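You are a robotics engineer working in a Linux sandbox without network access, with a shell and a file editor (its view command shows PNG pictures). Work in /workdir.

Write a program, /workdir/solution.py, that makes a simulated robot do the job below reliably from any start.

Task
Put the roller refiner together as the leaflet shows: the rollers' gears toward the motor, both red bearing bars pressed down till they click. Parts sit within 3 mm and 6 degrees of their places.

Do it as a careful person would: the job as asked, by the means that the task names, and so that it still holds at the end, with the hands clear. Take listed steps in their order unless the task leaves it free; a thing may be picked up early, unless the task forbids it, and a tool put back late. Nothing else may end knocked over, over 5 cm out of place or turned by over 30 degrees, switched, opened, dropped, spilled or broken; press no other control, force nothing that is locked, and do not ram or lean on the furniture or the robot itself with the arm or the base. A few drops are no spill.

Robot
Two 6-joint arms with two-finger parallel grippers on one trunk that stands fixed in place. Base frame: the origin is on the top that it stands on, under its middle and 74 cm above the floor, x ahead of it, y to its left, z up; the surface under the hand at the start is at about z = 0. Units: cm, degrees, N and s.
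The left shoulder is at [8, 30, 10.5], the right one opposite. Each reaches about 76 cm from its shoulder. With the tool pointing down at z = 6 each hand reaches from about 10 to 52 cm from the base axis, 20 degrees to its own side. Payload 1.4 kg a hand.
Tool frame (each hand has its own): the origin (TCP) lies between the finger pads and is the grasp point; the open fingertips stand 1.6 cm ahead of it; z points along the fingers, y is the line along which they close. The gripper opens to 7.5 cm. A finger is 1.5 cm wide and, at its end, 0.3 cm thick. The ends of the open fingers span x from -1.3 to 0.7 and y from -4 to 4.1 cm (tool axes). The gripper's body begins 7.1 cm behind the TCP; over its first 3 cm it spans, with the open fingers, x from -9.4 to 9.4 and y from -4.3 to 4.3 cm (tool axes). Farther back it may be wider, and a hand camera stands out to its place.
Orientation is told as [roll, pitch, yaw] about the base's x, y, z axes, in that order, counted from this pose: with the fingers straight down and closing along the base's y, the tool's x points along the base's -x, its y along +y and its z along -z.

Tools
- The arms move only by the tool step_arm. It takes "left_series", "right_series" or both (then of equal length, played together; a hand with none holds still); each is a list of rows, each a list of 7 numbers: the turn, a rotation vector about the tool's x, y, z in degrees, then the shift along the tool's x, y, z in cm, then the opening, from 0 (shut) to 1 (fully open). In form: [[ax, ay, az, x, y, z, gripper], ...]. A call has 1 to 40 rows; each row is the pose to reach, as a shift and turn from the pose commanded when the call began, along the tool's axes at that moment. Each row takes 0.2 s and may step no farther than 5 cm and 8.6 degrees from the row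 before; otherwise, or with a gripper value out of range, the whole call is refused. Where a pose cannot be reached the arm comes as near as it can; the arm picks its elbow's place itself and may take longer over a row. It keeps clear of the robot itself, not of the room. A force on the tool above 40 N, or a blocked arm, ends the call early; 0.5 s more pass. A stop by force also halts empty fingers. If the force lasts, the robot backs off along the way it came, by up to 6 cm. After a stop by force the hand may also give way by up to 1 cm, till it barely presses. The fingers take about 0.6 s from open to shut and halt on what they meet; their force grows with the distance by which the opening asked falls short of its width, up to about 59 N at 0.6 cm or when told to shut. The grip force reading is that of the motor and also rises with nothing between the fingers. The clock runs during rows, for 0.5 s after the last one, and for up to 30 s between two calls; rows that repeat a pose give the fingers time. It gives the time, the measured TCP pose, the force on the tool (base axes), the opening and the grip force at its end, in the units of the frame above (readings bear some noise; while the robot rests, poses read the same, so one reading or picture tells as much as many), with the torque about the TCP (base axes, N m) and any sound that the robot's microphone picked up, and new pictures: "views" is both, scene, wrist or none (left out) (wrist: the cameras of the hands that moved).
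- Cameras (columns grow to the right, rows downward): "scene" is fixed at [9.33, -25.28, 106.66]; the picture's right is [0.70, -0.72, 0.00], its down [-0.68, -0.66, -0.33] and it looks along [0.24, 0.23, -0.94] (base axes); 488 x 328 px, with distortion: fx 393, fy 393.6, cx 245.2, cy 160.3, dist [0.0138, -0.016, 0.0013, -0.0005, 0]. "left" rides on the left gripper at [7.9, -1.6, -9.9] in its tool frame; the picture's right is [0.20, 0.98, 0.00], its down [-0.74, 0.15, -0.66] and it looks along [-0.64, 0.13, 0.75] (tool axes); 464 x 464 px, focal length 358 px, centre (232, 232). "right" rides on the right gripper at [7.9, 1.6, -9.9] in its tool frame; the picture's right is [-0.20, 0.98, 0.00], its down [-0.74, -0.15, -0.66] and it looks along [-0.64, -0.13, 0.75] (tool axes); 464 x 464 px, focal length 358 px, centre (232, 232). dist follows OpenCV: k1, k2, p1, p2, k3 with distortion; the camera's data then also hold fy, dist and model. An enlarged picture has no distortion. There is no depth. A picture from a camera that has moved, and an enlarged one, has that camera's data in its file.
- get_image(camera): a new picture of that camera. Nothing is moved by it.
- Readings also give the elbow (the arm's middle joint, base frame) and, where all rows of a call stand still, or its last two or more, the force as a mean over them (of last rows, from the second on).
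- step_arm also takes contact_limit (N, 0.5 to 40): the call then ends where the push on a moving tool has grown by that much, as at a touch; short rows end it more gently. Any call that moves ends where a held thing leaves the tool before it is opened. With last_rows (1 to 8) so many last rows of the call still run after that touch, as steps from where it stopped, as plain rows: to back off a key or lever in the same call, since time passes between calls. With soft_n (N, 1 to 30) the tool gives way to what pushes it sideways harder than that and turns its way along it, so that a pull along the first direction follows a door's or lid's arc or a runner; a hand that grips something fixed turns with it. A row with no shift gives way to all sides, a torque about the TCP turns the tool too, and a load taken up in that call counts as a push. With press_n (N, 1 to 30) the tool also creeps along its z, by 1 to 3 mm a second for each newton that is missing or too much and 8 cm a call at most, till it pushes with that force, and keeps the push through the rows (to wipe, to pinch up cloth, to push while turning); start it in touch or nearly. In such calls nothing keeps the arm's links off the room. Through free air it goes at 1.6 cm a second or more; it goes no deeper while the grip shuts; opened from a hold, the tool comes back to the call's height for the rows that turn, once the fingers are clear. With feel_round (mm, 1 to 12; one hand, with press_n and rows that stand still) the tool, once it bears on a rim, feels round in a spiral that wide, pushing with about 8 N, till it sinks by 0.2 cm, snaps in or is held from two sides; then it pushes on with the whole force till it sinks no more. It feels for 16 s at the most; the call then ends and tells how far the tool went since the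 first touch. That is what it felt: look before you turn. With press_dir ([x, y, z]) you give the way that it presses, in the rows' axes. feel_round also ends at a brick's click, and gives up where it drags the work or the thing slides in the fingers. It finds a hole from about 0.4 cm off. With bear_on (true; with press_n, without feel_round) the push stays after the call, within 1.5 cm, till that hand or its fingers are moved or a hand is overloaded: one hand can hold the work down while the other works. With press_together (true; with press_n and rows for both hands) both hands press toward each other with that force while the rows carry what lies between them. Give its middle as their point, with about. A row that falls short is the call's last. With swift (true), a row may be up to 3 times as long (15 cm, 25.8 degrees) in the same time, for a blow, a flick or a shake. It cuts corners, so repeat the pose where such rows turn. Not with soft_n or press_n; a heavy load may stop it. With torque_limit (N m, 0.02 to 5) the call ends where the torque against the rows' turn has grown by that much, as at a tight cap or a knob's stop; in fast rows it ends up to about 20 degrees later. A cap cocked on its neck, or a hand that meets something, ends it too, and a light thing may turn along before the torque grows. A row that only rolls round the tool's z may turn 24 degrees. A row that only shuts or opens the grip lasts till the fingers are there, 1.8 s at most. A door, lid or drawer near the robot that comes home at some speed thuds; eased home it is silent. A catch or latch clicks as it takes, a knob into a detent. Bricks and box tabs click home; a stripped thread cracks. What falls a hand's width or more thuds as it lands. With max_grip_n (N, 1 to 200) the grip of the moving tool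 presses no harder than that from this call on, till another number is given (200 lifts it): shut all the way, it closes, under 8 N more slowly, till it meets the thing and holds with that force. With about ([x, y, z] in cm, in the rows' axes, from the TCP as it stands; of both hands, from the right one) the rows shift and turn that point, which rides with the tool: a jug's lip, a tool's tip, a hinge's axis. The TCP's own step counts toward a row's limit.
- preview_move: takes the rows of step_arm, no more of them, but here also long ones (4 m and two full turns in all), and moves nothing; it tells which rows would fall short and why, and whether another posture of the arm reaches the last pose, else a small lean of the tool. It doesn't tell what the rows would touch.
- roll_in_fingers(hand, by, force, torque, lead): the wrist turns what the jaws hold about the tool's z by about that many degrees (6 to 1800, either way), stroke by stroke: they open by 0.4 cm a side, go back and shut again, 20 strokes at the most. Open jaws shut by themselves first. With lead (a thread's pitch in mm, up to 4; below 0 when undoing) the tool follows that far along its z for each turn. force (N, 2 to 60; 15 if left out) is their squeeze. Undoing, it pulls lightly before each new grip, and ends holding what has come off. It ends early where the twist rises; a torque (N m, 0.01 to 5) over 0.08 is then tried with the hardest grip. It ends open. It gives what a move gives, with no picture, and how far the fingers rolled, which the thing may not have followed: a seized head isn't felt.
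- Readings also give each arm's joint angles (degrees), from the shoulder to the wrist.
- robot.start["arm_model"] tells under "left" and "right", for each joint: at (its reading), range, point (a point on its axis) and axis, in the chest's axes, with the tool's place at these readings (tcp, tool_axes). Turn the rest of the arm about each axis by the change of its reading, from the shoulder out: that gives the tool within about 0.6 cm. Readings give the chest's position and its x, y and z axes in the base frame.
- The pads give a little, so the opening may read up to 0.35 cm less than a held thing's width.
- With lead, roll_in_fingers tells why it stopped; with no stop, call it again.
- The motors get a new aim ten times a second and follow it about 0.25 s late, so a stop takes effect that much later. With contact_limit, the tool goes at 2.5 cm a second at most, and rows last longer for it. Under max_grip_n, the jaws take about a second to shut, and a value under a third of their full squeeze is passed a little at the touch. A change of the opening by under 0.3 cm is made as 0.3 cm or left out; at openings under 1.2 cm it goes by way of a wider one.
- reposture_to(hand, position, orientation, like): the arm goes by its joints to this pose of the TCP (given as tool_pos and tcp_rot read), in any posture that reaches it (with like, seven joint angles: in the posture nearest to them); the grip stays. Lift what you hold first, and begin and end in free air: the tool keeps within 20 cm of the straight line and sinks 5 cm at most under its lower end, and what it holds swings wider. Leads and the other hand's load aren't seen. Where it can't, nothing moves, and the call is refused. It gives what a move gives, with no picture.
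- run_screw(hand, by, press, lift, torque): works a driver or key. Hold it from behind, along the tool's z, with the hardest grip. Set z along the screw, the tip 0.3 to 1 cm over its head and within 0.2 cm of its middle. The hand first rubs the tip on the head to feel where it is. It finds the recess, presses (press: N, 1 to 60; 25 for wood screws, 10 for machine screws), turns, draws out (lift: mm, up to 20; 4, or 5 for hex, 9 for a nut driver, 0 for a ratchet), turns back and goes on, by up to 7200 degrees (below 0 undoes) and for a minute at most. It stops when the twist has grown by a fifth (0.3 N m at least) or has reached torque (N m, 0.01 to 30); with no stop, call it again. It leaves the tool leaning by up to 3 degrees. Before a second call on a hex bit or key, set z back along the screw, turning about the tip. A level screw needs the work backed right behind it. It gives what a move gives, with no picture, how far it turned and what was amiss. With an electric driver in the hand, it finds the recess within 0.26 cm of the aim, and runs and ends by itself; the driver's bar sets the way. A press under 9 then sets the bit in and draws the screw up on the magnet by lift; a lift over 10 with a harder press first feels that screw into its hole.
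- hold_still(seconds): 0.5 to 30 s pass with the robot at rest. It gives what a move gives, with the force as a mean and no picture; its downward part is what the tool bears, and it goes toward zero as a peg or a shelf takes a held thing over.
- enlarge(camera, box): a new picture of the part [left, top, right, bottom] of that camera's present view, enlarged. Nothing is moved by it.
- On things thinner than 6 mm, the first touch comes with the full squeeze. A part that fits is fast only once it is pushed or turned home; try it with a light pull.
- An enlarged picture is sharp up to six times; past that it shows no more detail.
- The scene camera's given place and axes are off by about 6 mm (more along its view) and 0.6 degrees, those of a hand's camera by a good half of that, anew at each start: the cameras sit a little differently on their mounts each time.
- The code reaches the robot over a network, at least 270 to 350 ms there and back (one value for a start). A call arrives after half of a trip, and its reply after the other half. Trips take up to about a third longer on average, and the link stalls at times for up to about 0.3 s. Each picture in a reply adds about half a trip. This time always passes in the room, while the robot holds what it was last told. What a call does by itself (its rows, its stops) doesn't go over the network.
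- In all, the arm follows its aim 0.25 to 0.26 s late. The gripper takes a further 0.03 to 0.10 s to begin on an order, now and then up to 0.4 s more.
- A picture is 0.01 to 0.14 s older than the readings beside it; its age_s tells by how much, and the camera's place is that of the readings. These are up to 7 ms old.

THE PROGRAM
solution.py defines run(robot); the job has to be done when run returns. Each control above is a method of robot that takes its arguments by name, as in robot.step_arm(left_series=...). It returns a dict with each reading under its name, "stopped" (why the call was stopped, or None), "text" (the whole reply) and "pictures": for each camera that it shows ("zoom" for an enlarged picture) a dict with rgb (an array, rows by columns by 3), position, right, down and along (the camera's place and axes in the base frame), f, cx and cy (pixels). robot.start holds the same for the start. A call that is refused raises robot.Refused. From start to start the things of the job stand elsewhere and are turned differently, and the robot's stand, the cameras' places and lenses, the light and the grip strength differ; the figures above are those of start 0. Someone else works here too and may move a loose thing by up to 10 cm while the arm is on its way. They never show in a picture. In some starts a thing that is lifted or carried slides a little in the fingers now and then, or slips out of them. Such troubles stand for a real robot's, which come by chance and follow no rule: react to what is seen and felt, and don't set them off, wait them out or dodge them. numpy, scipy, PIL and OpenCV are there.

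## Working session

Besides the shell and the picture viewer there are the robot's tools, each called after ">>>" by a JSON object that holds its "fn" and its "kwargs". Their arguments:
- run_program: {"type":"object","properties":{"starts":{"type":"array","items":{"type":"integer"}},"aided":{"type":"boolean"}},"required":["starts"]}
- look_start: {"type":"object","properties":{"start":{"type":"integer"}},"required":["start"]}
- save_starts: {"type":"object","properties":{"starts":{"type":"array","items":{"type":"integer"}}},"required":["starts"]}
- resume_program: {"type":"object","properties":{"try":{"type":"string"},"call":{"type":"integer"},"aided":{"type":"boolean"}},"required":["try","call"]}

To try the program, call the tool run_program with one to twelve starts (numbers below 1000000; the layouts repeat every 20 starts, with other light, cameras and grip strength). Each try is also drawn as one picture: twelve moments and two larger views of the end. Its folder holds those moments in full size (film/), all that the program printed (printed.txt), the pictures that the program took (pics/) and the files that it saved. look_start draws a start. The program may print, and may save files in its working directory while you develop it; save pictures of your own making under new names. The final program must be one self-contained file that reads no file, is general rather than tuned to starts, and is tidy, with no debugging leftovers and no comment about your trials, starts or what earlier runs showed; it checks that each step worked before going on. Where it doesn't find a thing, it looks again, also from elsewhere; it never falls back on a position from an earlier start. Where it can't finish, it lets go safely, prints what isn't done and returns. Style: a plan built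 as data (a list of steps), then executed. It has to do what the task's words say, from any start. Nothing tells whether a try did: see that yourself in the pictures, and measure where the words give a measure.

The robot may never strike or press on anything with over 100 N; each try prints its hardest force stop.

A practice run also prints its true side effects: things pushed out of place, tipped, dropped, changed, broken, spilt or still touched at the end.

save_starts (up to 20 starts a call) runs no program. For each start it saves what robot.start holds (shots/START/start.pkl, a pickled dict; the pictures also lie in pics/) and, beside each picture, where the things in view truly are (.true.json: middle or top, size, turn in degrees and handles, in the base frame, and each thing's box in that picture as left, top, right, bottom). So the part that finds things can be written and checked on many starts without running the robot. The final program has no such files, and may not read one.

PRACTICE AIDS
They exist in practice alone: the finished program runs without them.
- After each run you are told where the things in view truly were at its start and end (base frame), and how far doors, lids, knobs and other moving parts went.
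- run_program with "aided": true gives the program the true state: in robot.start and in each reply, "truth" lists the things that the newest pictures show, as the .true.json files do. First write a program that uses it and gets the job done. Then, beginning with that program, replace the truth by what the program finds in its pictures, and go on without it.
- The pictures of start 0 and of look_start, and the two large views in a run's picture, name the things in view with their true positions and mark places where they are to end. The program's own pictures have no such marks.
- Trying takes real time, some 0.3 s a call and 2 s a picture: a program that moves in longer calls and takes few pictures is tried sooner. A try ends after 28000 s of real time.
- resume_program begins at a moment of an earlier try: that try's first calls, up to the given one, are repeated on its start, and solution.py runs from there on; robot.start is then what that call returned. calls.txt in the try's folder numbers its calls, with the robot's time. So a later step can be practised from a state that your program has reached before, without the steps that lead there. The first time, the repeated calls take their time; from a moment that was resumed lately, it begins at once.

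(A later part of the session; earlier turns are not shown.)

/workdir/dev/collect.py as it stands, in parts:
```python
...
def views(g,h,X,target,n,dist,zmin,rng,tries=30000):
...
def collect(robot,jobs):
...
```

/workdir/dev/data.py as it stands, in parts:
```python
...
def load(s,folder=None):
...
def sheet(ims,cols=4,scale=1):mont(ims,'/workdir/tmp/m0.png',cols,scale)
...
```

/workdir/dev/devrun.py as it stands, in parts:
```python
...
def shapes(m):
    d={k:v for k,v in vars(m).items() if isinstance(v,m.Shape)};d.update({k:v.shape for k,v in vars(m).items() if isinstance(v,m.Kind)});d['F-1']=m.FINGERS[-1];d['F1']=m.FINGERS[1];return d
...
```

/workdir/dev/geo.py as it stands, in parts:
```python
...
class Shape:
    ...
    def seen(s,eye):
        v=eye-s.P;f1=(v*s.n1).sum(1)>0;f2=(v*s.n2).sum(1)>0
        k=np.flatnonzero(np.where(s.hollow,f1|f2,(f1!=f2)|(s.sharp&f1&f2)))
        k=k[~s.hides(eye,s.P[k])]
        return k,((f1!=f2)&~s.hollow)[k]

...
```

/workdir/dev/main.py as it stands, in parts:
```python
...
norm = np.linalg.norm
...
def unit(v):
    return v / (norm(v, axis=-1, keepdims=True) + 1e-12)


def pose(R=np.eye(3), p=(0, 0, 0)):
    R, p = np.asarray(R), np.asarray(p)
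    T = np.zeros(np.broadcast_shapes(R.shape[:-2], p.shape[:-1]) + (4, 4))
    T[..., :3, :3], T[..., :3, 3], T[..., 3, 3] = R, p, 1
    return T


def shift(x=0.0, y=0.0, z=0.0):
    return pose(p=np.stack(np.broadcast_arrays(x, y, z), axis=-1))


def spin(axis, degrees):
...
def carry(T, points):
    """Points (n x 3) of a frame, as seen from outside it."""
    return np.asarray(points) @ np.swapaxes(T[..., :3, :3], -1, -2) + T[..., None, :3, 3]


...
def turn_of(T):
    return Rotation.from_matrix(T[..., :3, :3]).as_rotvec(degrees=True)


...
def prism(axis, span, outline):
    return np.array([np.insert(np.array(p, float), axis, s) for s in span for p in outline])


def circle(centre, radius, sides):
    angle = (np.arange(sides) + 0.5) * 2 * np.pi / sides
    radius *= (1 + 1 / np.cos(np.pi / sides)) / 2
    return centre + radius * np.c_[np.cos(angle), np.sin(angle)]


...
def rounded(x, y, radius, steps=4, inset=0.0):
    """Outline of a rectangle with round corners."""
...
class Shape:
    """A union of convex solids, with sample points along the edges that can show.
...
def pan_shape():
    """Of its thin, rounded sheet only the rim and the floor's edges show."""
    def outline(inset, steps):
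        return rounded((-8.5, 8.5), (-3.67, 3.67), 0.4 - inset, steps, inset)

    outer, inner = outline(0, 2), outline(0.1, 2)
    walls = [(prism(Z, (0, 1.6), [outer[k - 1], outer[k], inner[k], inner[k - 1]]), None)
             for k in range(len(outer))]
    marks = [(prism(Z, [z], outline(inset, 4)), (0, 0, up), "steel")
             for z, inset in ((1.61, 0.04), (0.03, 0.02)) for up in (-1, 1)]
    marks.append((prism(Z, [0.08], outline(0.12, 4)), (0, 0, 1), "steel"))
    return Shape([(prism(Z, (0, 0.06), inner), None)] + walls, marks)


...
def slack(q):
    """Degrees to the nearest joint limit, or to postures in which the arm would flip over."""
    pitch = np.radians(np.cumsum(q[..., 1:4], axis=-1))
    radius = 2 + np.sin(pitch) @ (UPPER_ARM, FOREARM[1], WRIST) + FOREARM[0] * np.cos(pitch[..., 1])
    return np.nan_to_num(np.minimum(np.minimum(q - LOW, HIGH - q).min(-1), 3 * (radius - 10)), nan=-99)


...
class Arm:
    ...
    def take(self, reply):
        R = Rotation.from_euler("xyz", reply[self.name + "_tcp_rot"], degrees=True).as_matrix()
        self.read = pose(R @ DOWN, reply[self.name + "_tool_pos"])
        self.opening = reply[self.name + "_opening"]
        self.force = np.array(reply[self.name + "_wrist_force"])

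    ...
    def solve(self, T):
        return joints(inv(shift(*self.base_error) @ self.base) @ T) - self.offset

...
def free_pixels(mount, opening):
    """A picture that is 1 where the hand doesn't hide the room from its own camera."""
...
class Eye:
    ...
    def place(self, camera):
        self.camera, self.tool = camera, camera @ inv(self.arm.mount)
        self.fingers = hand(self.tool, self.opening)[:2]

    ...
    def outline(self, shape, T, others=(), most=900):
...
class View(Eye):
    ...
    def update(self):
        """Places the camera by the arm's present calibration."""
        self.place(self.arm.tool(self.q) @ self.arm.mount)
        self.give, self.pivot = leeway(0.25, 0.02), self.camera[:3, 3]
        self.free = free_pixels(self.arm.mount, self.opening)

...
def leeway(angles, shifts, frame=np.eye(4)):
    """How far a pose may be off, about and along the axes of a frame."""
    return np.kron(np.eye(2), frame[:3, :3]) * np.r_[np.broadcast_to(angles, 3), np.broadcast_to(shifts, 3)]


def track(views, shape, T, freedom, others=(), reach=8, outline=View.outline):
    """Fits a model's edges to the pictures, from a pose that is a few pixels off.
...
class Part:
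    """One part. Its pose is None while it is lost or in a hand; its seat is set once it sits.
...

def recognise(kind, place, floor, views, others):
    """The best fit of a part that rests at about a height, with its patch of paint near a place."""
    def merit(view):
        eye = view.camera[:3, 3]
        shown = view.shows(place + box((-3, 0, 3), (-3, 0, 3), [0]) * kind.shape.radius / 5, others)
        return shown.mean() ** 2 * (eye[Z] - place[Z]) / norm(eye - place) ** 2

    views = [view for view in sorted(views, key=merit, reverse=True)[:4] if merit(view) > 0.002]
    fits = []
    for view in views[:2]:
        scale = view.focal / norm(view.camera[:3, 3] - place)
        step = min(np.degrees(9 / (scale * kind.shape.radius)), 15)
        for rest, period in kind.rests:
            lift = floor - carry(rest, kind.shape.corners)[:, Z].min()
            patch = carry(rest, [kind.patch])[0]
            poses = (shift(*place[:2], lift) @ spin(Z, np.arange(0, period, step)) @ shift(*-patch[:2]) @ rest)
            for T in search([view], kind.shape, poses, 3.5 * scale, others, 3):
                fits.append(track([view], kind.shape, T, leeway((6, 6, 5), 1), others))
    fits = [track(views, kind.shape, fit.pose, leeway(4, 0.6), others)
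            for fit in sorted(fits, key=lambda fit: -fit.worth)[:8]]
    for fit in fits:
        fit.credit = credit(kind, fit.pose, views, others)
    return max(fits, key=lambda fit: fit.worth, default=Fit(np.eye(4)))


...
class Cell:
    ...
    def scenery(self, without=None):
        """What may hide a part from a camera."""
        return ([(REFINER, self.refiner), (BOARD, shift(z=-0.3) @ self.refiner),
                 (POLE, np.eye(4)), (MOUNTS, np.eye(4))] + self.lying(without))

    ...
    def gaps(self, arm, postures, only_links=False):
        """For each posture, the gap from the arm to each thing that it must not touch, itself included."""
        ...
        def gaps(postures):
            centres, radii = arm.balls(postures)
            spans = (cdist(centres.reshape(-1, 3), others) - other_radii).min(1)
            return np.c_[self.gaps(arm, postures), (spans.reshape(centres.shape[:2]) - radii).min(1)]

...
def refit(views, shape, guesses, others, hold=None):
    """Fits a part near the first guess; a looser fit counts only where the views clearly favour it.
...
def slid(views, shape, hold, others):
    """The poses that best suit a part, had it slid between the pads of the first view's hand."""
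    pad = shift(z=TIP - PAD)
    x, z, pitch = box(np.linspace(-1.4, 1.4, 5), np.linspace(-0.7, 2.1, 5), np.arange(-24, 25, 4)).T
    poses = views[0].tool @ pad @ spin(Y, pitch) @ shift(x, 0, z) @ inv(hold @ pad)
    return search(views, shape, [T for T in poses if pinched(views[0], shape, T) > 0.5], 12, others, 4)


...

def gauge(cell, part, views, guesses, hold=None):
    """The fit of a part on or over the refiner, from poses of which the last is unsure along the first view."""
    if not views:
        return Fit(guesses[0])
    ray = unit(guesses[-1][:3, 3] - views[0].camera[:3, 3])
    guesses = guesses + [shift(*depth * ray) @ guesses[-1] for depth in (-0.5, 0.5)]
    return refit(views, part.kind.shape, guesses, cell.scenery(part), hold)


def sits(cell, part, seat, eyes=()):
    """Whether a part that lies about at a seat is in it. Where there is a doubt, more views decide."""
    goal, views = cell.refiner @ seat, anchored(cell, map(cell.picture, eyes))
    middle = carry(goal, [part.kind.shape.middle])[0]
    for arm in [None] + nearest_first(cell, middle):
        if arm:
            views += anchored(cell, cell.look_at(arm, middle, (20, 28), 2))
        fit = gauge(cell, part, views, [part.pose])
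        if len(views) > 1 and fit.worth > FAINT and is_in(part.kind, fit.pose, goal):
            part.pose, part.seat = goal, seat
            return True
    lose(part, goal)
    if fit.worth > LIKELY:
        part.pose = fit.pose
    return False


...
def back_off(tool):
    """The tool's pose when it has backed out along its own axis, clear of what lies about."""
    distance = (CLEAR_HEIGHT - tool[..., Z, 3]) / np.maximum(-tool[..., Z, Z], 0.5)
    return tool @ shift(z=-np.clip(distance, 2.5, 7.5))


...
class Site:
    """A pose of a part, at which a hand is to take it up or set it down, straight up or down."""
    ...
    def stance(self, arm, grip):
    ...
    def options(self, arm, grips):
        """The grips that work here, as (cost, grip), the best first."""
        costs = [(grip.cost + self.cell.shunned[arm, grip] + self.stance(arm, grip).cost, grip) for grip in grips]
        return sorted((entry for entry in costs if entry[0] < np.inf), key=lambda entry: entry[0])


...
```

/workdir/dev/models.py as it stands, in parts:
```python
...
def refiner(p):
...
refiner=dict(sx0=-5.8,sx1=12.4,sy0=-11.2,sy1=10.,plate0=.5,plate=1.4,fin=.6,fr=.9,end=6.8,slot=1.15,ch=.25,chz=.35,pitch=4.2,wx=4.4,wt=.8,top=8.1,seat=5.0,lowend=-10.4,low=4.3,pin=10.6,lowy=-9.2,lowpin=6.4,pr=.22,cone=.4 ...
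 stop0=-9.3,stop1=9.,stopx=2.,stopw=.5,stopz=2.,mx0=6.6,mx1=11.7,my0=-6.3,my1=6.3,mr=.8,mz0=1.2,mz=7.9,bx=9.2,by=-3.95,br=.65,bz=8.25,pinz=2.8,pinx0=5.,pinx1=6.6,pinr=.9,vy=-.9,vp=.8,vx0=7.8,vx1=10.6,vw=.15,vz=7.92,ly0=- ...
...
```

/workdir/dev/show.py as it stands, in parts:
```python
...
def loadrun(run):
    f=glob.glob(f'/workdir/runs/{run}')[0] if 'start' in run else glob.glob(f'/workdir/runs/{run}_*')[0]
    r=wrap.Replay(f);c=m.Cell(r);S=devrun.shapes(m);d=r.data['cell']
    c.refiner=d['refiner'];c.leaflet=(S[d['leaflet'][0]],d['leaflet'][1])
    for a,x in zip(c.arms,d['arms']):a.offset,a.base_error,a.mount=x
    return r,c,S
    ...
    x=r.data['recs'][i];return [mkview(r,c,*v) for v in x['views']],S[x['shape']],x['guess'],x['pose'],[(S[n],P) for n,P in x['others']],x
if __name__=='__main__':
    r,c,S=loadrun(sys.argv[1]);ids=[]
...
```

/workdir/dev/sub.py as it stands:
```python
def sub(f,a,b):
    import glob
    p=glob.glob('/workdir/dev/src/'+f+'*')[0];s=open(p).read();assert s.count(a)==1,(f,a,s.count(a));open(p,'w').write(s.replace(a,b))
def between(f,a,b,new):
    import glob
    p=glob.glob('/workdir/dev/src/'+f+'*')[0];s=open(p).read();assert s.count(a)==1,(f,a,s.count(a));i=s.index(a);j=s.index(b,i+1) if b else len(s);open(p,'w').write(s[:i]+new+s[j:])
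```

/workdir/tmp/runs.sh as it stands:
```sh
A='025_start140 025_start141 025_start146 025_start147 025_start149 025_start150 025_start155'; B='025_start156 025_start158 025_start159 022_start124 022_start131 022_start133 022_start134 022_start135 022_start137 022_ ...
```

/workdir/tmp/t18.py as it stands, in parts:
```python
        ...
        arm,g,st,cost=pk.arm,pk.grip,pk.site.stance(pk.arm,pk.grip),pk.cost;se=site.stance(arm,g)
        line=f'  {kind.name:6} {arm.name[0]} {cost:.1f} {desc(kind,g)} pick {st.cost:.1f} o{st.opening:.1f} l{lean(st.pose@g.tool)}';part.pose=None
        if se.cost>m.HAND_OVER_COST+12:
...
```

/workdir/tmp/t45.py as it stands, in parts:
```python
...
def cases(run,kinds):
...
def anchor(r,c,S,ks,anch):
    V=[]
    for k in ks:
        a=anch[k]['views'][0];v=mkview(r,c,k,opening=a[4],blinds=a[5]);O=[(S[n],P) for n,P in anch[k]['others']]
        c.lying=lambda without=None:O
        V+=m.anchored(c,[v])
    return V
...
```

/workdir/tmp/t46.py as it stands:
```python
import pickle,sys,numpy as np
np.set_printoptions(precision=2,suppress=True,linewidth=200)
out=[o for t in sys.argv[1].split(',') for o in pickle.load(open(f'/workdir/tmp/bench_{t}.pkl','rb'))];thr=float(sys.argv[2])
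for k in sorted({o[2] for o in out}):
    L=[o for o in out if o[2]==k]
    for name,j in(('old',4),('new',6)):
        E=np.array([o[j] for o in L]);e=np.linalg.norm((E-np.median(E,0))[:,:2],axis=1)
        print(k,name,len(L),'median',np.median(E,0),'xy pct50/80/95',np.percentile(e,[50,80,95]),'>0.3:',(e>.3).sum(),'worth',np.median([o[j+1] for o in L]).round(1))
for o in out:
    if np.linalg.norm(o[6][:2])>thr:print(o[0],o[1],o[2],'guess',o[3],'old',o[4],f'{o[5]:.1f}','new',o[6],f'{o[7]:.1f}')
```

View /workdir/tmp/m0.png

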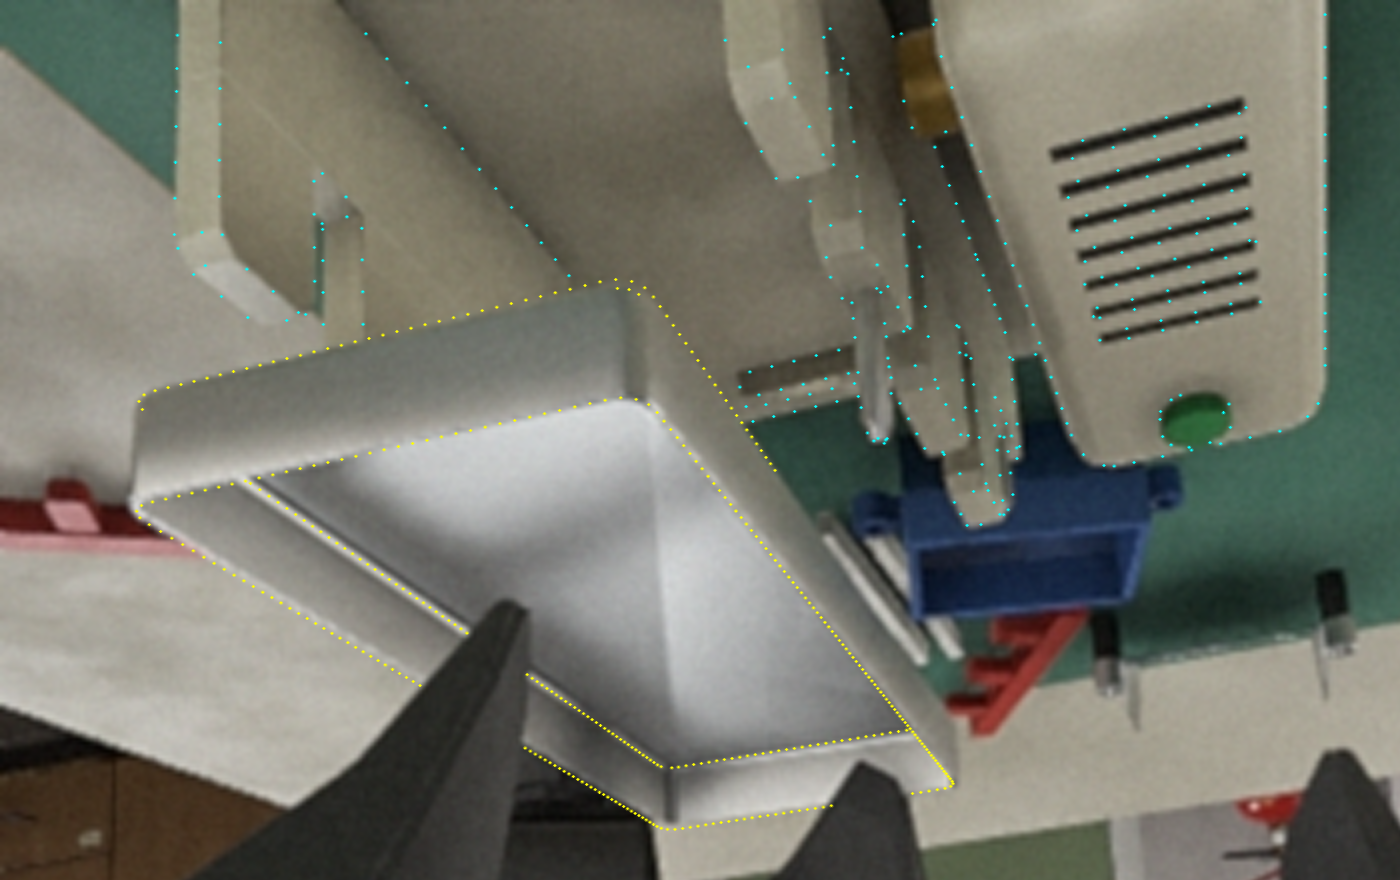

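```bash
cd /workdir; PYTHONPATH=dev python3 - <<'E'
from sub import *
between('65','def gauge(','def sits(','''def gauge(cell, part, views, guesses, hold=None):
    """The fit of a part on or over the refiner. Depth is unsure, so poses along each view are tried too."""
    fit = Fit(guesses[0])
    for view in views[:2] + views[:1]:
        ray = unit(guesses[-1][:3, 3] - view.camera[:3, 3])
        guesses = guesses + [shift(*depth * ray) @ guesses[-1] for depth in (-0.5, 0.5)]
        fit, before = refit(views, part.kind.shape, guesses, cell.scenery(part), hold), fit
        if fit.worth < before.worth + 0.3:
            return max(fit, before, key=lambda fit: fit.worth)
        guesses = [fit.pose]
    return fit


''')
sub('20','(0.03, 0.02))','(0.05, 0.05))')
E
. tmp/runs.sh; ./py -c "import main"; (time ./py tmp/t45.py c PAN $A) 2>&1 | tail -3 & (sleep 3; ./py tmp/t45.py d PAN $B) ; wait;  ./py tmp/t46.py c,d 0.22 | grep -v 146
```

```text
real	0m49.035s
user	0m47.496s
sys	0m0.731s
PAN old 151 median [ 0.02 -0.02 -0.  ] xy pct50/80/95 [0.1  0.36 1.42] >0.3: 35 worth 7.5
PAN new 151 median [ 0.02 -0.02 -0.  ] xy pct50/80/95 [0.1  0.38 1.35] >0.3: 31 worth 7.3
025_start140 44 PAN guess [ 0.23  0.45 -0.34] old [0.18 0.19 0.08] 8.1 new [-0.09  0.36 -0.17] 10.7
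025_start149 44 PAN guess [ 0.55 -0.33 -0.41] old [0.18 0.2  0.17] 8.9 new [ 0.93 -0.15 -0.63] 9.2
025_start149 48 PAN guess [0.18 0.17 0.21] old [0.07 0.09 0.06] 9.2 new [0.27 0.11 0.17] 8.5
025_start150 67 PAN guess [ 0.02 -0.03  0.01] old [ 0.03 -0.03 -0.02] 6.2 new [-0.09  0.34  0.21] 4.7
025_start155 69 PAN guess [ 0.82  0.14 -0.01] old [ 0.91  0.03 -0.05] 7.1 new [0.22 0.02 0.06] 10.9
025_start155 76 PAN guess [ 1.14  0.18 -0.24] old [ 1.17 -0.15 -0.16] 9.7 new [ 1.08 -0.22 -0.31] 10.7
025_start155 79 PAN guess [ 1.23 -0.28 -0.19] old [ 1.42  0.09 -0.23] 7.0 new [ 0.92 -0.17 -0.27] 9.4
025_start155 83 PAN guess [ 1.46  0.15 -0.16] old [1.19 0.09 0.03] 8.0 new [ 2.07  0.28 -0.13] 9.4
025_start155 86 PAN guess [1.02 0.13 0.06] old [ 1.28  0.04 -0.22] 6.4 new [ 1.94  0.18 -0.09] 9.1
025_start155 97 PAN guess [ 0.29 -0.27 -0.16] old [ 0.08 -0.16  0.3 ] 7.9 new [ 0.3  -0.12  0.3 ] 7.1
025_start156 85 PAN guess [-0.01 -0.04  0.02] old [-0.02 -0.04  0.08] 6.0 new [0.08 0.27 0.18] 3.7
022_start124 44 PAN guess [ 0.46 -0.27 -0.4 ] old [ 0.82 -0.23 -0.46] 6.0 new [ 0.8  -0.14 -0.39] 7.5
022_start124 48 PAN guess [ 0.77 -0.17 -0.42] old [ 0.75 -0.25 -0.44] 6.5 new [ 0.79 -0.17 -0.41] 7.6
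022_start124 51 PAN guess [ 0.71 -0.24 -0.56] old [ 0.7  -0.27 -0.55] 7.4 new [ 0.78 -0.22 -0.52] 8.1
022_start124 54 PAN guess [ 0.87 -0.31 -0.5 ] old [ 0.74 -0.34 -0.59] 7.3 new [ 0.86 -0.11 -0.49] 7.3
022_start124 57 PAN guess [ 0.67 -0.3  -0.56] old [0.2  0.27 0.18] 8.7 new [ 0.79 -0.12 -0.44] 8.4
022_start133 48 PAN guess [ 0.45  0.12 -0.3 ] old [-0.01  0.02  0.04] 9.9 new [ 0.47  0.12 -0.29] 9.6
022_start134 56 PAN guess [ 0.4   0.   -0.46] old [-0.06  0.04 -0.05] 8.8 new [ 0.52 -0.11 -0.3 ] 6.8
022_start135 79 PAN guess [0.13 0.11 0.11] old [ 0.1  -0.09  0.1 ] 7.7 new [0.29 0.3  0.27] 8.8
022_start137 46 PAN guess [ 0.44 -0.1  -0.38] old [0.2  0.22 0.28] 11.9 new [ 0.62 -0.17 -0.42] 6.7
```

```bash
cd /workdir; cat > tmp/t55.py <<'E'
# cache the anchored two-view cases: t55.py tag kinds runs
from t45 import *
out=[]
for run in sys.argv[3:]:
    for r,c,S,i,x,final,ks,anch,kind,mid,true in cases(run,sys.argv[2].split(',')):
        V=anchor(r,c,S,ks,anch);a=V[0].arm
        held=next(y[1] for y in r.log[V[0].index::-1] if a.name+'_series' in y[1])[a.name+'_series'][-1][6]==0
        for v in V:v.arm=type('A',(),{})  if 0 else v.arm
        N={id(v):k for k,v in S.items()}
        out.append(dict(run=run,i=i,shape=x['shape'],held=held,guess=x['guess'],true=m.carry(c.refiner,[true])[0],others=x['others'],refiner=c.refiner,
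            views=[dict(rgb=v.rgb,camera=v.camera,mount=v.arm.mount,opening=v.opening,give=v.give,pivot=v.pivot,focal=v.focal,centre=v.centre,blinds=[(N[id(s)],P) for s,P in v.blinds],index=v.index) for v in V]))
    gc.collect()
pickle.dump(out,open(f'tmp/cases_{sys.argv[1]}.pkl','wb'))
E
cat > tmp/cs.py <<'E'
from show import *
import types,os,time
def load_cases(tag):
    S=devrun.shapes(m)
    for x in pickle.load(open(f'/workdir/tmp/cases_{tag}.pkl','rb')):
        V=[]
        for d in x['views']:
            v=object.__new__(m.View);v.__dict__.update(d);v.arm=types.SimpleNamespace(mount=d['mount']);v.blinds=[(S[n],P) for n,P in d['blinds']];v.place(d['camera']);v.free=m.free_pixels(d['mount'],v.opening);V.append(v)
        O=[(S[n],P) for n,P in x['others']];kind=getattr(m,x['shape'])
        c=types.SimpleNamespace(scenery=lambda p=None,O=O:O,refiner=x['refiner'])
        err=lambda T,x=x,kind=kind:m.carry(T,[kind.shape.middle])[0]-x['true']
        yield x,c,V,O,kind,err
E
. tmp/runs.sh; ./py tmp/t55.py pa PAN $A & (sleep 3; ./py tmp/t55.py pb PAN $B); wait
cat > tmp/t56.py <<'E'
from cs import *
for tag in('pa','pb'):
  for x,c,V,O,kind,err in load_cases(tag):
    if (x['run'][-3:],x['i']) not in [('149',44),('155',76),('155',83),('124',44),('124',57),('133',48),('134',56),('137',46),('135',79),('140',44),('150',67),('156',85)]:continue
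    G=x['guess'];print(x['run'],x['i'],x['held'],len(V),err(G))
    for T in(G,m.shift(*-err(G))@G):
        f=m.track(V,kind.shape,T,m.leeway(2.5,.35),O,14);one=[m.track([v],kind.shape,f.seen[v],m.leeway(.01,.001),O,3) for v in V]
        print('    ',err(f.pose),f'w {f.worth:.1f} s {f.score:.2f}/{f.weakest:.2f}',[f'{g.score:.2f}x{g.length:.0f}' for g in one],m.turn_of(m.inv(c.refiner)@f.pose@m.spin(2,90))[:2])
E
./py tmp/t56.py
```

```text
025_start140 44 True 2 [ 0.23  0.45 -0.34]
     [-0.07  0.34 -0.16] w 10.8 s 0.37/0.30 ['0.38x984', '0.35x566'] [-1.17  1.4 ]
     [-0.07  0.29 -0.13] w 10.5 s 0.37/0.21 ['0.37x993', '0.37x565'] [-0.98  1.58]
025_start149 44 True 2 [ 0.55 -0.33 -0.41]
     [0.24 0.   0.09] w 8.5 s 0.30/0.18 ['0.31x1008', '0.29x794'] [-0.16  0.02]
     [0.23 0.02 0.09] w 8.5 s 0.30/0.19 ['0.30x1001', '0.30x794'] [-0.19  0.05]
025_start150 67 True 2 [ 0.02 -0.03  0.01]
     [-0.01 -0.06  0.05] w 4.4 s 0.27/0.13 ['0.15x240', '0.32x441'] [ 0.95 -0.98]
     [-0.01 -0.06  0.05] w 4.5 s 0.27/0.13 ['0.15x240', '0.32x441'] [ 0.96 -0.97]
025_start155 76 True 2 [ 1.14  0.19 -0.24]
     [ 1.41 -0.02 -0.3 ] w 6.1 s 0.24/0.10 ['0.30x1249', '0.12x695'] [0.83 1.16]
     [ 0.32 -0.03 -0.06] w 12.2 s 0.38/0.26 ['0.41x1207', '0.31x671'] [ 1.21 -2.  ]
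025_start155 83 True 2 [ 1.46  0.16 -0.16]
     [ 1.7   0.12 -0.17] w 8.4 s 0.29/0.18 ['0.37x1199', '0.15x702'] [0.41 3.9 ]
     [0.26 0.04 0.02] w 11.4 s 0.36/0.25 ['0.39x1210', '0.31x671'] [ 0.52 -2.33]
025_start156 85 True 2 [-0.01 -0.04  0.02]
     [ 0.   -0.05  0.11] w 2.3 s 0.20/0.04 ['0.06x266', '0.27x554'] [-0.47  0.89]
     [ 0.01 -0.05  0.12] w 2.3 s 0.20/0.04 ['0.07x266', '0.27x554'] [-0.47  0.93]
022_start124 44 True 2 [ 0.46 -0.27 -0.4 ]
     [ 0.39  0.06 -0.18] w 3.3 s 0.18/0.04 ['0.24x1013', '0.06x624'] [ 1.09 -1.24]
     [-0.02  0.05  0.05] w 3.4 s 0.19/0.18 ['0.16x1024', '0.25x481'] [-1.52  0.86]
022_start124 57 True 2 [ 0.67 -0.3  -0.56]
     [ 0.79 -0.12 -0.44] w 8.6 s 0.31/0.28 ['0.34x987', '0.27x616'] [-0.1 -1.1]
     [-0.02  0.07  0.05] w 2.8 s 0.17/0.18 ['0.13x1024', '0.27x452'] [-1.13  1.56]
022_start133 48 True 2 [ 0.45  0.12 -0.3 ]
     [ 0.49  0.08 -0.28] w 7.8 s 0.29/0.10 ['0.41x1014', '0.12x630'] [1.93 1.22]
     [ 0.05 -0.04  0.09] w 8.3 s 0.31/0.17 ['0.27x1038', '0.37x593'] [-4.12  0.54]
022_start134 56 True 2 [ 0.4   0.   -0.46]
     [0.   0.04 0.02] w 7.2 s 0.28/0.19 ['0.26x988', '0.29x695'] [-0.11  1.15]
     [-0.01  0.04  0.03] w 7.2 s 0.27/0.19 ['0.26x984', '0.29x693'] [-0.11  1.17]
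022_start135 79 True 2 [0.13 0.11 0.11]
     [ 0.15 -0.04  0.1 ] w 7.6 s 0.29/0.22 ['0.23x1075', '0.41x506'] [-0.67 -0.65]
     [ 0.15 -0.05  0.09] w 7.6 s 0.29/0.23 ['0.24x1080', '0.41x506'] [-0.67 -0.66]
022_start137 46 True 2 [ 0.44 -0.11 -0.38]
     [-0.01 -0.01 -0.  ] w 7.4 s 0.28/0.23 ['0.21x1048', '0.37x702'] [-1.68  1.47]
     [-0.01 -0.    0.  ] w 7.4 s 0.28/0.23 ['0.21x1048', '0.37x702'] [-1.65  1.51]
```

```bash
cd /workdir; cat > tmp/t57.py <<'E'
from cs import *
want=[tuple(a.split(':')) for a in sys.argv[1:]];ims=[]
for tag in('pa','pb'):
  for x,c,V,O,kind,err in load_cases(tag):
    if (x['run'][-3:],str(x['i'])) not in want:continue
    G=x['guess'];F=[m.track(V,kind.shape,T,m.leeway(2.5,.35),O,14) for T in(G,m.shift(*-err(G))@G)]
    for v in V:
        sc=2.4;im=cv2.resize(v.rgb,None,fx=sc,fy=sc,interpolation=cv2.INTER_CUBIC)
        for f,col in zip(F,((0,255,255),(255,255,0))):
            px=(v.outline(kind.shape,f.seen[v],O,1200).pixels+.5)*sc-.5
            for p in px[::2]:cv2.circle(im,tuple((p*16).round().astype(int)),12,col,-1,cv2.LINE_AA,4)
        x0,y0=np.clip((px.min(0)+px.max(0))/2-(380,260),0,(464*sc-760,464*sc-520)).astype(int)
        ims.append(Image.fromarray(im[y0:y0+520,x0:x0+760]))
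sheet(ims,2)
E
./py tmp/t57.py 124:57 133:48
```

```text
(no output)
```

View /workdir/tmp/m0.png

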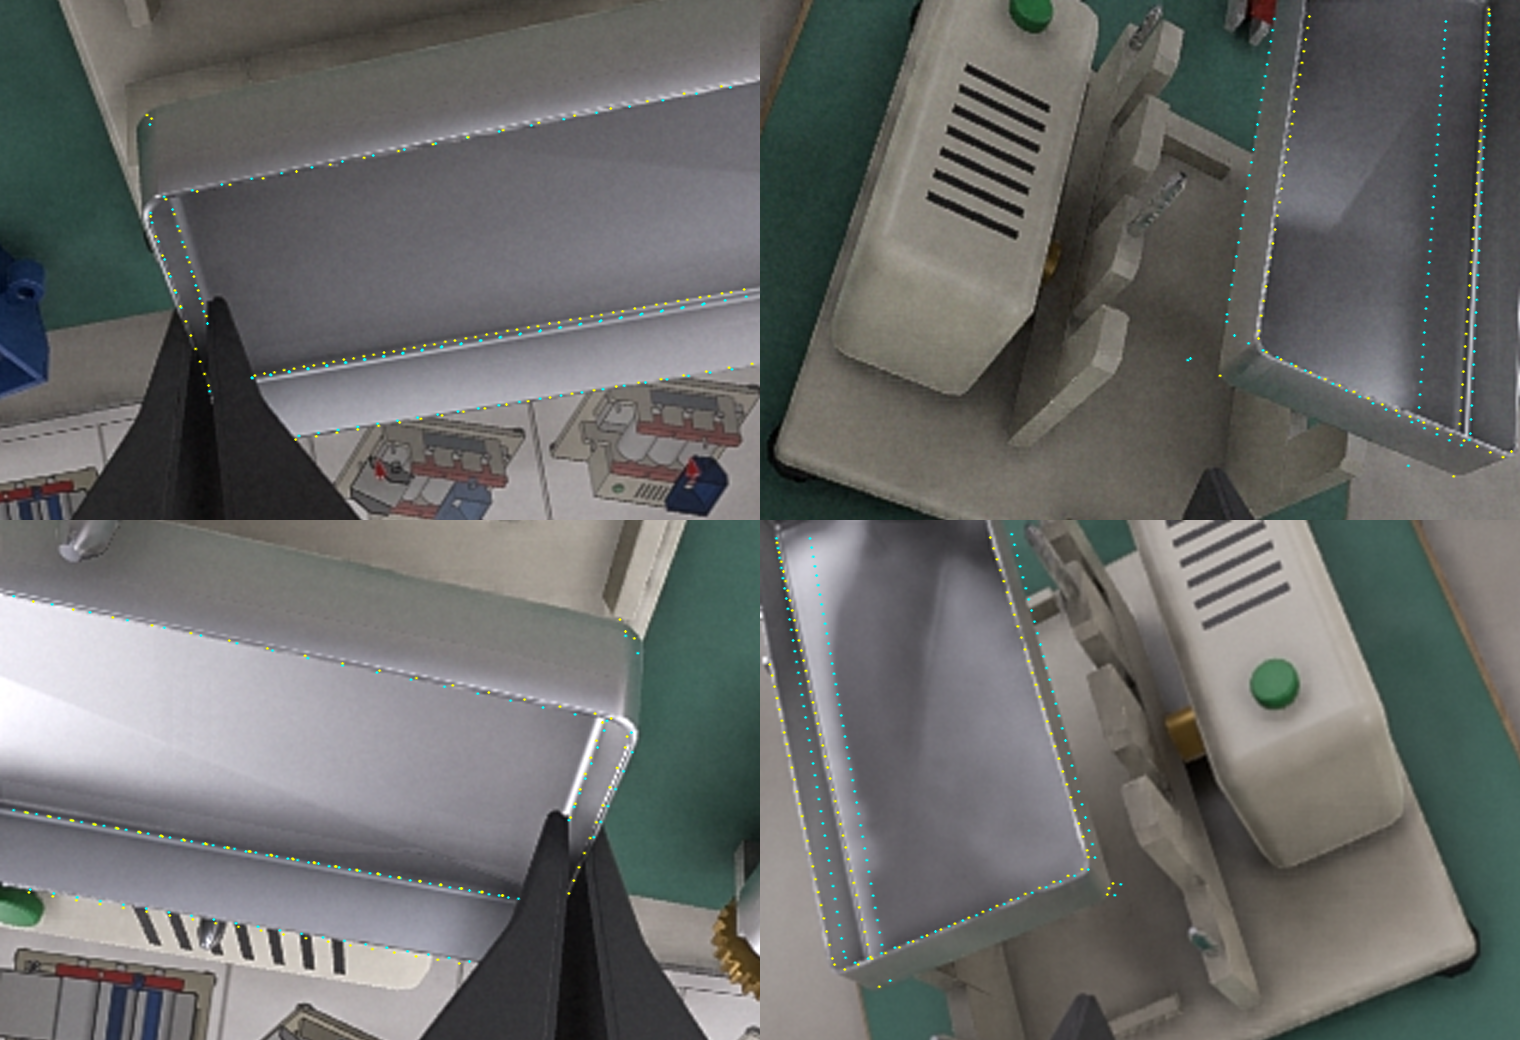

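```bash
cd /workdir; cat > tmp/t58.py <<'E'
from cs import *
from main import rounded,prism,Z,Shape
def pan(bz,fz,fi,half=3.67,top=1.61,ri=.04):
    def outline(inset, steps):return rounded((-8.5, 8.5), (-half, half), 0.4 - inset, steps, inset)
    outer, inner = outline(0, 2), outline(0.1, 2)
    walls = [(prism(Z, (0, top-.01), [outer[k - 1], outer[k], inner[k], inner[k - 1]]), None) for k in range(len(outer))]
    marks = [(prism(Z, [z], outline(inset, 4)), (0, 0, up), "steel") for z, inset in ((top, ri), (bz, 0)) for up in (-1, 1)]
    if fz:marks.append((prism(Z, [fz], outline(fi, 4)), (0, 0, 1), "steel"))
    return Shape([(prism(Z, (0, 0.06), inner), None)] + walls, marks)
VAR=eval(sys.argv[1]);SH=[pan(*v) for v in VAR];R=[[] for v in VAR]
for tag in('pa','pb'):
  for n,(x,c,V,O,kind,err) in enumerate(load_cases(tag)):
    if len(V)!=2 or not x['held'] or x['run'][-3:]=='146' or n%2:continue
    G=m.shift(*-err(x['guess']))@x['guess'];ray=m.unit(G[:3,3]-V[0].camera[:3,3])
    for sh,r in zip(SH,R):
        f=m.track(V,sh,G,m.leeway(2.5,.35),O,14);f=m.track(V,sh,f.pose,m.leeway(2.5,.35),O,8)
        F=[m.track(V,sh,m.shift(*d*ray)@f.pose,m.leeway(2.5,.35),O,14) for d in(-.7,.7)]
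        wrong=max([g.worth for g in F if m.norm(err(g.pose))>.3],default=0)
        one=m.track(V[:1],sh,f.seen[V[0]],m.leeway(2.5,.35),O,8)
        r.append((m.norm(err(f.pose)[:2]),max(f.worth,0),wrong,(one.pose-f.seen[V[0]])[:3,3]@ray,f.score))
for v,r in zip(VAR,R):
    A=np.array(r);print(v,len(A),'err',np.percentile(A[:,0],[50,80,95]),'worth',np.percentile(A[:,1],[10,50]),f'score {np.median(A[:,4]):.2f}','wrong wins',(A[:,2]>A[:,1]).sum(),'near',(A[:,2]>.8*A[:,1]).sum(),'depth bias',np.percentile(A[:,3],[10,50,90]))
E
./py tmp/t58.py "[(.03,.08,.12),(.06,.08,.12),(.06,.16,.11),(.06,.22,.11)]" & (sleep 2; ./py tmp/t58.py "[(.06,0,0),(.1,0,0),(.06,.07,.2),(.1,.16,.11)]"); wait
```

```text
(0.06, 0, 0) 54 err [0.08 0.13 0.2 ] worth [6.58 9.87] score 0.42 wrong wins 2 near 8 depth bias [-0.01  0.05  0.17]
(0.1, 0, 0) 54 err [0.07 0.11 0.15] worth [ 6.5  10.73] score 0.43 wrong wins 0 near 4 depth bias [-0.03  0.    0.08]
(0.06, 0.07, 0.2) 54 err [0.09 0.14 0.18] worth [6.07 8.32] score 0.33 wrong wins 1 near 10 depth bias [-0.03  0.11  0.28]
(0.1, 0.16, 0.11) 54 err [0.06 0.1  0.14] worth [ 5.84 10.45] score 0.38 wrong wins 0 near 6 depth bias [-0.04  0.02  0.07]
(0.03, 0.08, 0.12) 54 err [0.08 0.12 0.2 ] worth [5.33 8.39] score 0.32 wrong wins 4 near 11 depth bias [-0.    0.14  0.31]
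(0.06, 0.08, 0.12) 54 err [0.07 0.11 0.16] worth [5.56 8.9 ] score 0.34 wrong wins 3 near 8 depth bias [0.   0.13 0.24]
(0.06, 0.16, 0.11) 54 err [0.07 0.12 0.17] worth [ 5.65 10.03] score 0.37 wrong wins 1 near 7 depth bias [0.   0.06 0.17]
(0.06, 0.22, 0.11) 54 err [0.07 0.12 0.2 ] worth [6.16 9.34] score 0.37 wrong wins 2 near 10 depth bias [-0.02  0.06  0.2 ]
```

```bash
cd /workdir; ./py tmp/t58.py "[(.14,0,0),(.18,0,0),(.14,.18,.11),(.14,.23,.11),(.14,.14,.11)]" & (sleep 2; ./py tmp/t58.py "[(.12,0,0,3.7),(.12,0,0,3.64),(.12,0,0,3.67,1.58),(.12,0,0,3.67,1.61,.07),(.12,0,0,3.67,1.61,.02)]"); wait
```

```text
(0.12, 0, 0, 3.7) 54 err [0.07 0.1  0.13] worth [ 6.12 10.72] score 0.43 wrong wins 0 near 6 depth bias [-0.05  0.    0.07]
(0.12, 0, 0, 3.64) 54 err [0.06 0.09 0.16] worth [ 7.03 10.38] score 0.43 wrong wins 0 near 8 depth bias [-0.07 -0.02  0.04]
(0.12, 0, 0, 3.67, 1.58) 54 err [0.06 0.09 0.13] worth [ 6.17 10.38] score 0.44 wrong wins 0 near 5 depth bias [-0.14 -0.03  0.01]
(0.12, 0, 0, 3.67, 1.61, 0.07) 54 err [0.06 0.11 0.18] worth [ 6.16 10.14] score 0.43 wrong wins 1 near 7 depth bias [-0.05  0.01  0.08]
(0.12, 0, 0, 3.67, 1.61, 0.02) 54 err [0.06 0.09 0.14] worth [ 6.52 10.81] score 0.44 wrong wins 1 near 7 depth bias [-0.08 -0.02  0.05]
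(0.14, 0, 0) 54 err [0.06 0.09 0.13] worth [ 6.25 10.62] score 0.44 wrong wins 0 near 6 depth bias [-0.11 -0.02  0.03]
(0.18, 0, 0) 54 err [0.06 0.1  0.13] worth [6.33 9.18] score 0.43 wrong wins 0 near 6 depth bias [-0.23 -0.05  0.01]
(0.14, 0.18, 0.11) 54 err [0.06 0.08 0.14] worth [ 6.03 10.77] score 0.39 wrong wins 1 near 6 depth bias [-0.13 -0.04  0.03]
(0.14, 0.23, 0.11) 54 err [0.05 0.09 0.15] worth [ 6.44 10.25] score 0.39 wrong wins 1 near 3 depth bias [-0.17 -0.04  0.09]
(0.14, 0.14, 0.11) 54 err [0.07 0.09 0.13] worth [ 5.61 10.09] score 0.38 wrong wins 0 near 5 depth bias [-0.14 -0.02  0.09]
```

```bash
cd /workdir; PYTHONPATH=dev python3 - <<'E'
from sub import *
sub('20','((1.61, 0.04), (0.05, 0.05))','((1.6, 0.03), (0.12, 0))')
sub('20','prism(Z, [0.08], outline(0.12, 4))','prism(Z, [0.19], outline(0.11, 4))')
E
cat > tmp/t59.py <<'E'
# cached benchmark of gauge (+ wide search)
from cs import *
out=[]
for tag in sys.argv[2].split(','):
  for x,c,V,O,kind,err in load_cases(tag):
    H=m.inv(x['guess'])@V[0].tool if x['held'] else None;t=time.time()
    f=m.gauge(c,m.Part(kind),V,[x['guess']],H);g=f
    if H is not None and m.norm(err(x['guess']))>.4:g=m.gauge(c,m.Part(kind),V,[f.pose]+m.slid(V,kind.shape,H,O)[::-1],H)
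    out.append((x['run'],x['i'],x['shape'],err(x['guess']),err(f.pose),f.worth,err(g.pose),g.worth))
pickle.dump(out,open(f'tmp/bench_{sys.argv[1]}.pkl','wb'))
E
./py -c "import main"; ./py tmp/t59.py c pa & (sleep 2; ./py tmp/t59.py d pb); wait; ./py tmp/t46.py c,d 0.22
```

```text
PAN old 151 median [ 0.01 -0.01 -0.01] xy pct50/80/95 [0.07 0.14 1.38] >0.3: 22 worth 9.0
PAN new 151 median [ 0.01 -0.   -0.01] xy pct50/80/95 [0.07 0.11 0.55] >0.3: 9 worth 9.1
025_start140 44 PAN guess [ 0.23  0.45 -0.34] old [-0.09  0.32 -0.18] 12.6 new [-0.09  0.34 -0.16] 12.3
025_start146 59 PAN guess [ 1.57 -0.41 -2.11] old [ 1.32 -0.24 -2.07] 0.3 new [ 1.32 -0.27 -2.03] 0.3
025_start146 79 PAN guess [ 1.67 -0.13 -2.26] old [ 1.65 -0.06 -2.25] 0.3 new [ 2.57 -0.22 -1.32] 0.7
025_start146 94 PAN guess [ 1.18 -0.36 -1.87] old [ 0.81 -0.23 -1.45] 1.3 new [ 0.72 -0.21 -0.79] 2.8
025_start146 102 PAN guess [ 1.79 -0.61 -2.02] old [ 1.6  -0.51 -2.06] 0.2 new [ 0.76 -0.29 -1.33] 1.1
025_start146 105 PAN guess [ 1.84 -0.59 -1.95] old [ 1.48 -0.42 -1.96] 0.3 new [ 1.43 -0.4  -1.94] 0.3
025_start146 108 PAN guess [ 1.83 -0.59 -2.03] old [ 0.89 -0.29 -1.42] 1.7 new [ 0.89 -0.29 -1.41] 1.7
025_start146 111 PAN guess [ 1.85 -0.54 -1.84] old [ 1.61 -0.53 -1.94] 0.2 new [ 1.59 -0.53 -1.93] 0.2
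025_start146 115 PAN guess [ 1.89 -0.55 -1.86] old [ 1.74 -0.68 -1.99] 0.1 new [ 1.7  -0.74 -2.05] 0.2
```

```bash
cd /workdir; . tmp/runs.sh; R5=$(cd runs; ls -d 025_*); (./py tmp/t55.py ro ROLLER $R5; ./py tmp/t59.py ro ro) & (sleep 3; ./py tmp/t55.py ot BAR,HOPPER,CHUTE $R5; ./py tmp/t59.py ot ot); wait; ./py tmp/t46.py ro,ot 0.3
```

```text
BAR old 76 median [ 0.02  0.   -0.  ] xy pct50/80/95 [0.05 0.08 0.12] >0.3: 0 worth 17.5
BAR new 76 median [ 0.02  0.   -0.  ] xy pct50/80/95 [0.05 0.08 0.12] >0.3: 0 worth 17.5
CHUTE old 48 median [ 0.01 -0.02  0.  ] xy pct50/80/95 [0.06 0.1  0.13] >0.3: 0 worth 13.7
CHUTE new 48 median [ 0.02 -0.02  0.  ] xy pct50/80/95 [0.06 0.1  0.13] >0.3: 0 worth 13.7
HOPPER old 36 median [ 0.02 -0.    0.01] xy pct50/80/95 [0.05 0.07 0.08] >0.3: 0 worth 21.6
HOPPER new 36 median [ 0.02 -0.    0.01] xy pct50/80/95 [0.05 0.07 0.08] >0.3: 0 worth 21.6
ROLLER old 143 median [-0.04  0.    0.02] xy pct50/80/95 [0.05 0.06 0.08] >0.3: 0 worth 14.1
ROLLER new 143 median [-0.04  0.    0.02] xy pct50/80/95 [0.05 0.06 0.08] >0.3: 0 worth 14.1
```

```bash
cd /workdir; ./tr 025_start155 "front wall" 200 | head -30; grep -n "plan_pick" runs/025_start155/trace.txt | tail -14 | cut -c1-150
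```

```text
[479] ## Step: set a bar on the front wall
[479] plan_pick 14.2 right g63 open 1.9 part [4.63 -14.02 0.66] 1.7s
[480] travel left to [25.81 43.02 25.99] qerr [-0.37 0.2 -0.29 -0.62 0.02 0.02] 0.0s
[480] ## setback: the right arm finds no free way
[482] set_jaws left 1.50 -> 1.48 0.0s
[485] plan_pick 13.3 right g360 open 2.5 part [4.63 -14.02 0.66] 5.0s
[485] ## setback: the right arm finds no free way
[489] plan_pick 13.7 right g361 open 2.5 part [4.63 -14.02 0.66] 4.8s
[489] ## setback: the right arm finds no free way
[493] plan_pick 13.6 right g362 open 2.5 part [4.63 -14.02 0.66] 5.3s
[493] ## setback: the right arm finds no free way
[497] plan_pick 14.3 right g360 open 2.5 part [4.63 -14.02 0.66] 5.5s
[497] ## setback: the right arm finds no free way
[501] plan_pick 14.3 right g363 open 3.5 part [4.63 -14.02 0.66] 5.2s
[501] ## setback: the right arm finds no free way
[505] plan_pick 14.7 right g362 open 2.5 part [4.63 -14.02 0.66] 5.1s
[505] ## setback: the right arm finds no free way
[509] plan_pick 14.7 right g361 open 2.5 part [4.63 -14.02 0.66] 6.3s
[509] ## setback: the right arm finds no free way
[513] plan_pick 15.2 right g63 open 1.9 part [4.63 -14.02 0.66] 4.6s
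[513] ## setback: the right arm finds no free way
[517] plan_pick 15.3 right g363 open 3.5 part [4.63 -14.02 0.66] 6.1s
[517] ## setback: the right arm finds no free way
[521] set_down 0.0s
[521] ## Not done: set a bar on the front wall; press that bar till it clicks; set the hopper on the tall pins; set the chute on the low pins; take the hands away
351:[317] plan_pick 3.9 left g11 open 6.4 part [32.72 30.49  3.68] 2.4s
408:[366] plan_pick 1.7 left g12 open 6.4 part [32.82 23.33  3.51] 2.7s
462:[409] plan_pick 12.4 right g62 open 3.5 part [ 24.75 -36.01   1.39] 1.4s
463:[409] plan_pick 14.2 right g63 open 1.9 part [  4.63 -14.02   0.66] 1.7s
539:[479] plan_pick 14.2 right g63 open 1.9 part [  4.63 -14.02   0.66] 1.7s
543:[485] plan_pick 13.3 right g360 open 2.5 part [  4.63 -14.02   0.66] 5.0s
545:[489] plan_pick 13.7 right g361 open 2.5 part [  4.63 -14.02   0.66] 4.8s
547:[493] plan_pick 13.6 right g362 open 2.5 part [  4.63 -14.02   0.66] 5.3s
549:[497] plan_pick 14.3 right g360 open 2.5 part [  4.63 -14.02   0.66] 5.5s
551:[501] plan_pick 14.3 right g363 open 3.5 part [  4.63 -14.02   0.66] 5.2s
553:[505] plan_pick 14.7 right g362 open 2.5 part [  4.63 -14.02   0.66] 5.1s
555:[509] plan_pick 14.7 right g361 open 2.5 part [  4.63 -14.02   0.66] 6.3s
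557:[513] plan_pick 15.2 right g63 open 1.9 part [  4.63 -14.02   0.66] 4.6s
559:[517] plan_pick 15.3 right g363 open 3.5 part [  4.63 -14.02   0.66] 6.1s
```

```bash
cd /workdir; cat > tmp/t60.py <<'E'
from show import *
import time
r,c,S=loadrun('025_start155');recs=r.data['recs']
x=[x for x in recs if x['tag']=='recognise' and x['shape']=='BAR' and abs(x['pose'][0,3]-4.6)<1][-1]
last=[x for x in recs if x['tag']=='gauge'][-1]
c.parts=[m.Part(getattr(m,n),P) for n,P in last['others'][4:]]
part=min(c.parts,key=lambda p:m.norm(p.pose[:3,3]-x['pose'][:3,3]));print(part.pose,len(c.parts))
k=max(i for i in range(481) if isinstance(r.log[i][2],dict) and 'left_opening' in r.log[i][2])
for a in c.arms:a.take(r.log[k][2]);a.goal=a.q;print(a.q,a.opening)
arm=c.arms[1];site=m.Site(c,part,part.pose)
if __name__=='__main__':
  for cost,g in site.options(arm,m.BAR.grips+m.BAR.more_grips)[:12]:
    st=site.stance(arm,g);T=st.pose@g.tool;q=arm.solve(m.back_off(T))
    print(f'{cost:.1f}',(m.BAR.grips+m.BAR.more_grips).index(g),T[:3,3],T[:3,2],m.back_off(T)[:3,3],q,m.slack(q).round(1),c.gaps(arm,q[None])[0])
E
./py tmp/t60.py
```

```text
[[  0.86   0.01  -0.51   4.63]
 [ -0.51   0.04  -0.86 -14.02]
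 [  0.01   1.     0.03   0.66]
 [  0.     0.     0.     1.  ]] 7
[ 34.63 -24.8   94.71  69.38   0.02   0.02] 0.0
[-35.06 -24.98  95.09  69.49  -0.38   0.03] 3.47
2.3 360 [ -0.72 -11.46   1.84] [ 0.07 -0.08 -0.99] [ -1.24 -10.86   9.3 ] [122.24  -0.04 112.3   69.62  -0.37 -24.35] 17.4 [ 5.45  6.08  1.24 31.77 11.16 11.43 11.43 11.43  7.54  1.39]
2.6 361 [ -0.8  -11.41   1.83] [ 0.14 -0.12 -0.98] [ -1.88 -10.49   9.19] [124.28   5.55 108.21  72.66   1.56 -22.18] 14.3 [ 5.34  4.8   1.15 33.13 12.66 12.93 12.93 12.93  7.45  1.25]
2.6 362 [ -0.8  -11.41   1.83] [ 0.14 -0.12 -0.98] [ -1.88 -10.49   9.19] [124.28   5.55 108.21  72.66   1.56 -22.18] 14.3 [ 5.34  4.8   1.15 33.13 12.66 12.93 12.93 12.93  7.45  1.25]
2.7 275 [  2.97 -13.64   1.81] [-0.37  0.18 -0.91] [  5.74 -15.     8.64] [ 87.03 -34.43 135.86  64.4  -23.57 -57.12] 12.3 [ 4.74  4.68  0.65 25.45  4.6   8.57 11.13  8.63  6.95  4.8 ]
2.7 273 [  2.97 -13.64   1.81] [-0.37  0.18 -0.91] [  5.74 -15.     8.64] [ 87.03 -34.43 135.86  64.4  -23.57 -57.12] 12.3 [ 4.74  4.68  0.65 25.45  4.6   8.57 11.13  8.63  6.95  4.8 ]
2.9 237 [  6.28 -15.58   1.94] [-0.16  0.05 -0.99] [  7.44 -15.98   9.34] [ 95.63 -28.99 131.27  69.7   -9.91 -50.47] 16.4 [ 4.43  4.6   1.28 25.43  5.89  8.62 11.06  8.62  7.58  2.6 ]
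2.9 238 [  6.28 -15.58   1.94] [-0.16  0.05 -0.99] [  7.44 -15.98   9.34] [ 95.63 -28.99 131.27  69.7   -9.91 -50.47] 16.4 [ 4.43  4.6   1.28 25.43  5.89  8.62 11.06  8.62  7.58  2.6 ]
3.2 63 [ -0.95 -11.32   1.78] [ 0.29 -0.21 -0.93] [-3.12 -9.77  8.79] [127.5   16.81  99.84  79.23   4.69 -18.34] 7.8 [ 5.47  6.34  0.78 36.02 12.71 15.65 16.01 15.65  7.08  1.63]
3.2 363 [ -0.88 -11.37   1.81] [ 0.22 -0.17 -0.96] [ -2.51 -10.12   9.02] [126.02  11.18 104.05  75.87   3.23 -20.19] 11.1 [ 5.35  5.23  0.99 34.56 13.19 14.46 14.46 14.46  7.29  1.48]
3.2 236 [  6.35 -15.63   1.92] [-0.23  0.1  -0.97] [  8.07 -16.35   9.19] [ 88.08 -32.35 133.03  70.   -14.72 -57.61] 12.8 [ 5.01  3.95  1.15 24.08  5.83  7.48 10.7   7.69  7.45  5.31]
3.2 272 [  3.04 -13.68   1.76] [-0.44  0.22 -0.87] [  6.31 -15.35   8.3 ] [ 78.5  -36.2  137.95  65.66 -29.46 -65.42] 9.7 [ 5.44  3.99  0.34 24.4   4.69  7.49 10.63  7.73  6.64  5.82]
3.2 274 [  3.04 -13.68   1.76] [-0.44  0.22 -0.87] [  6.31 -15.35   8.3 ] [ 78.5  -36.2  137.95  65.66 -29.46 -65.42] 9.7 [ 5.44  3.99  0.34 24.4   4.69  7.49 10.63  7.73  6.64  5.82]
```

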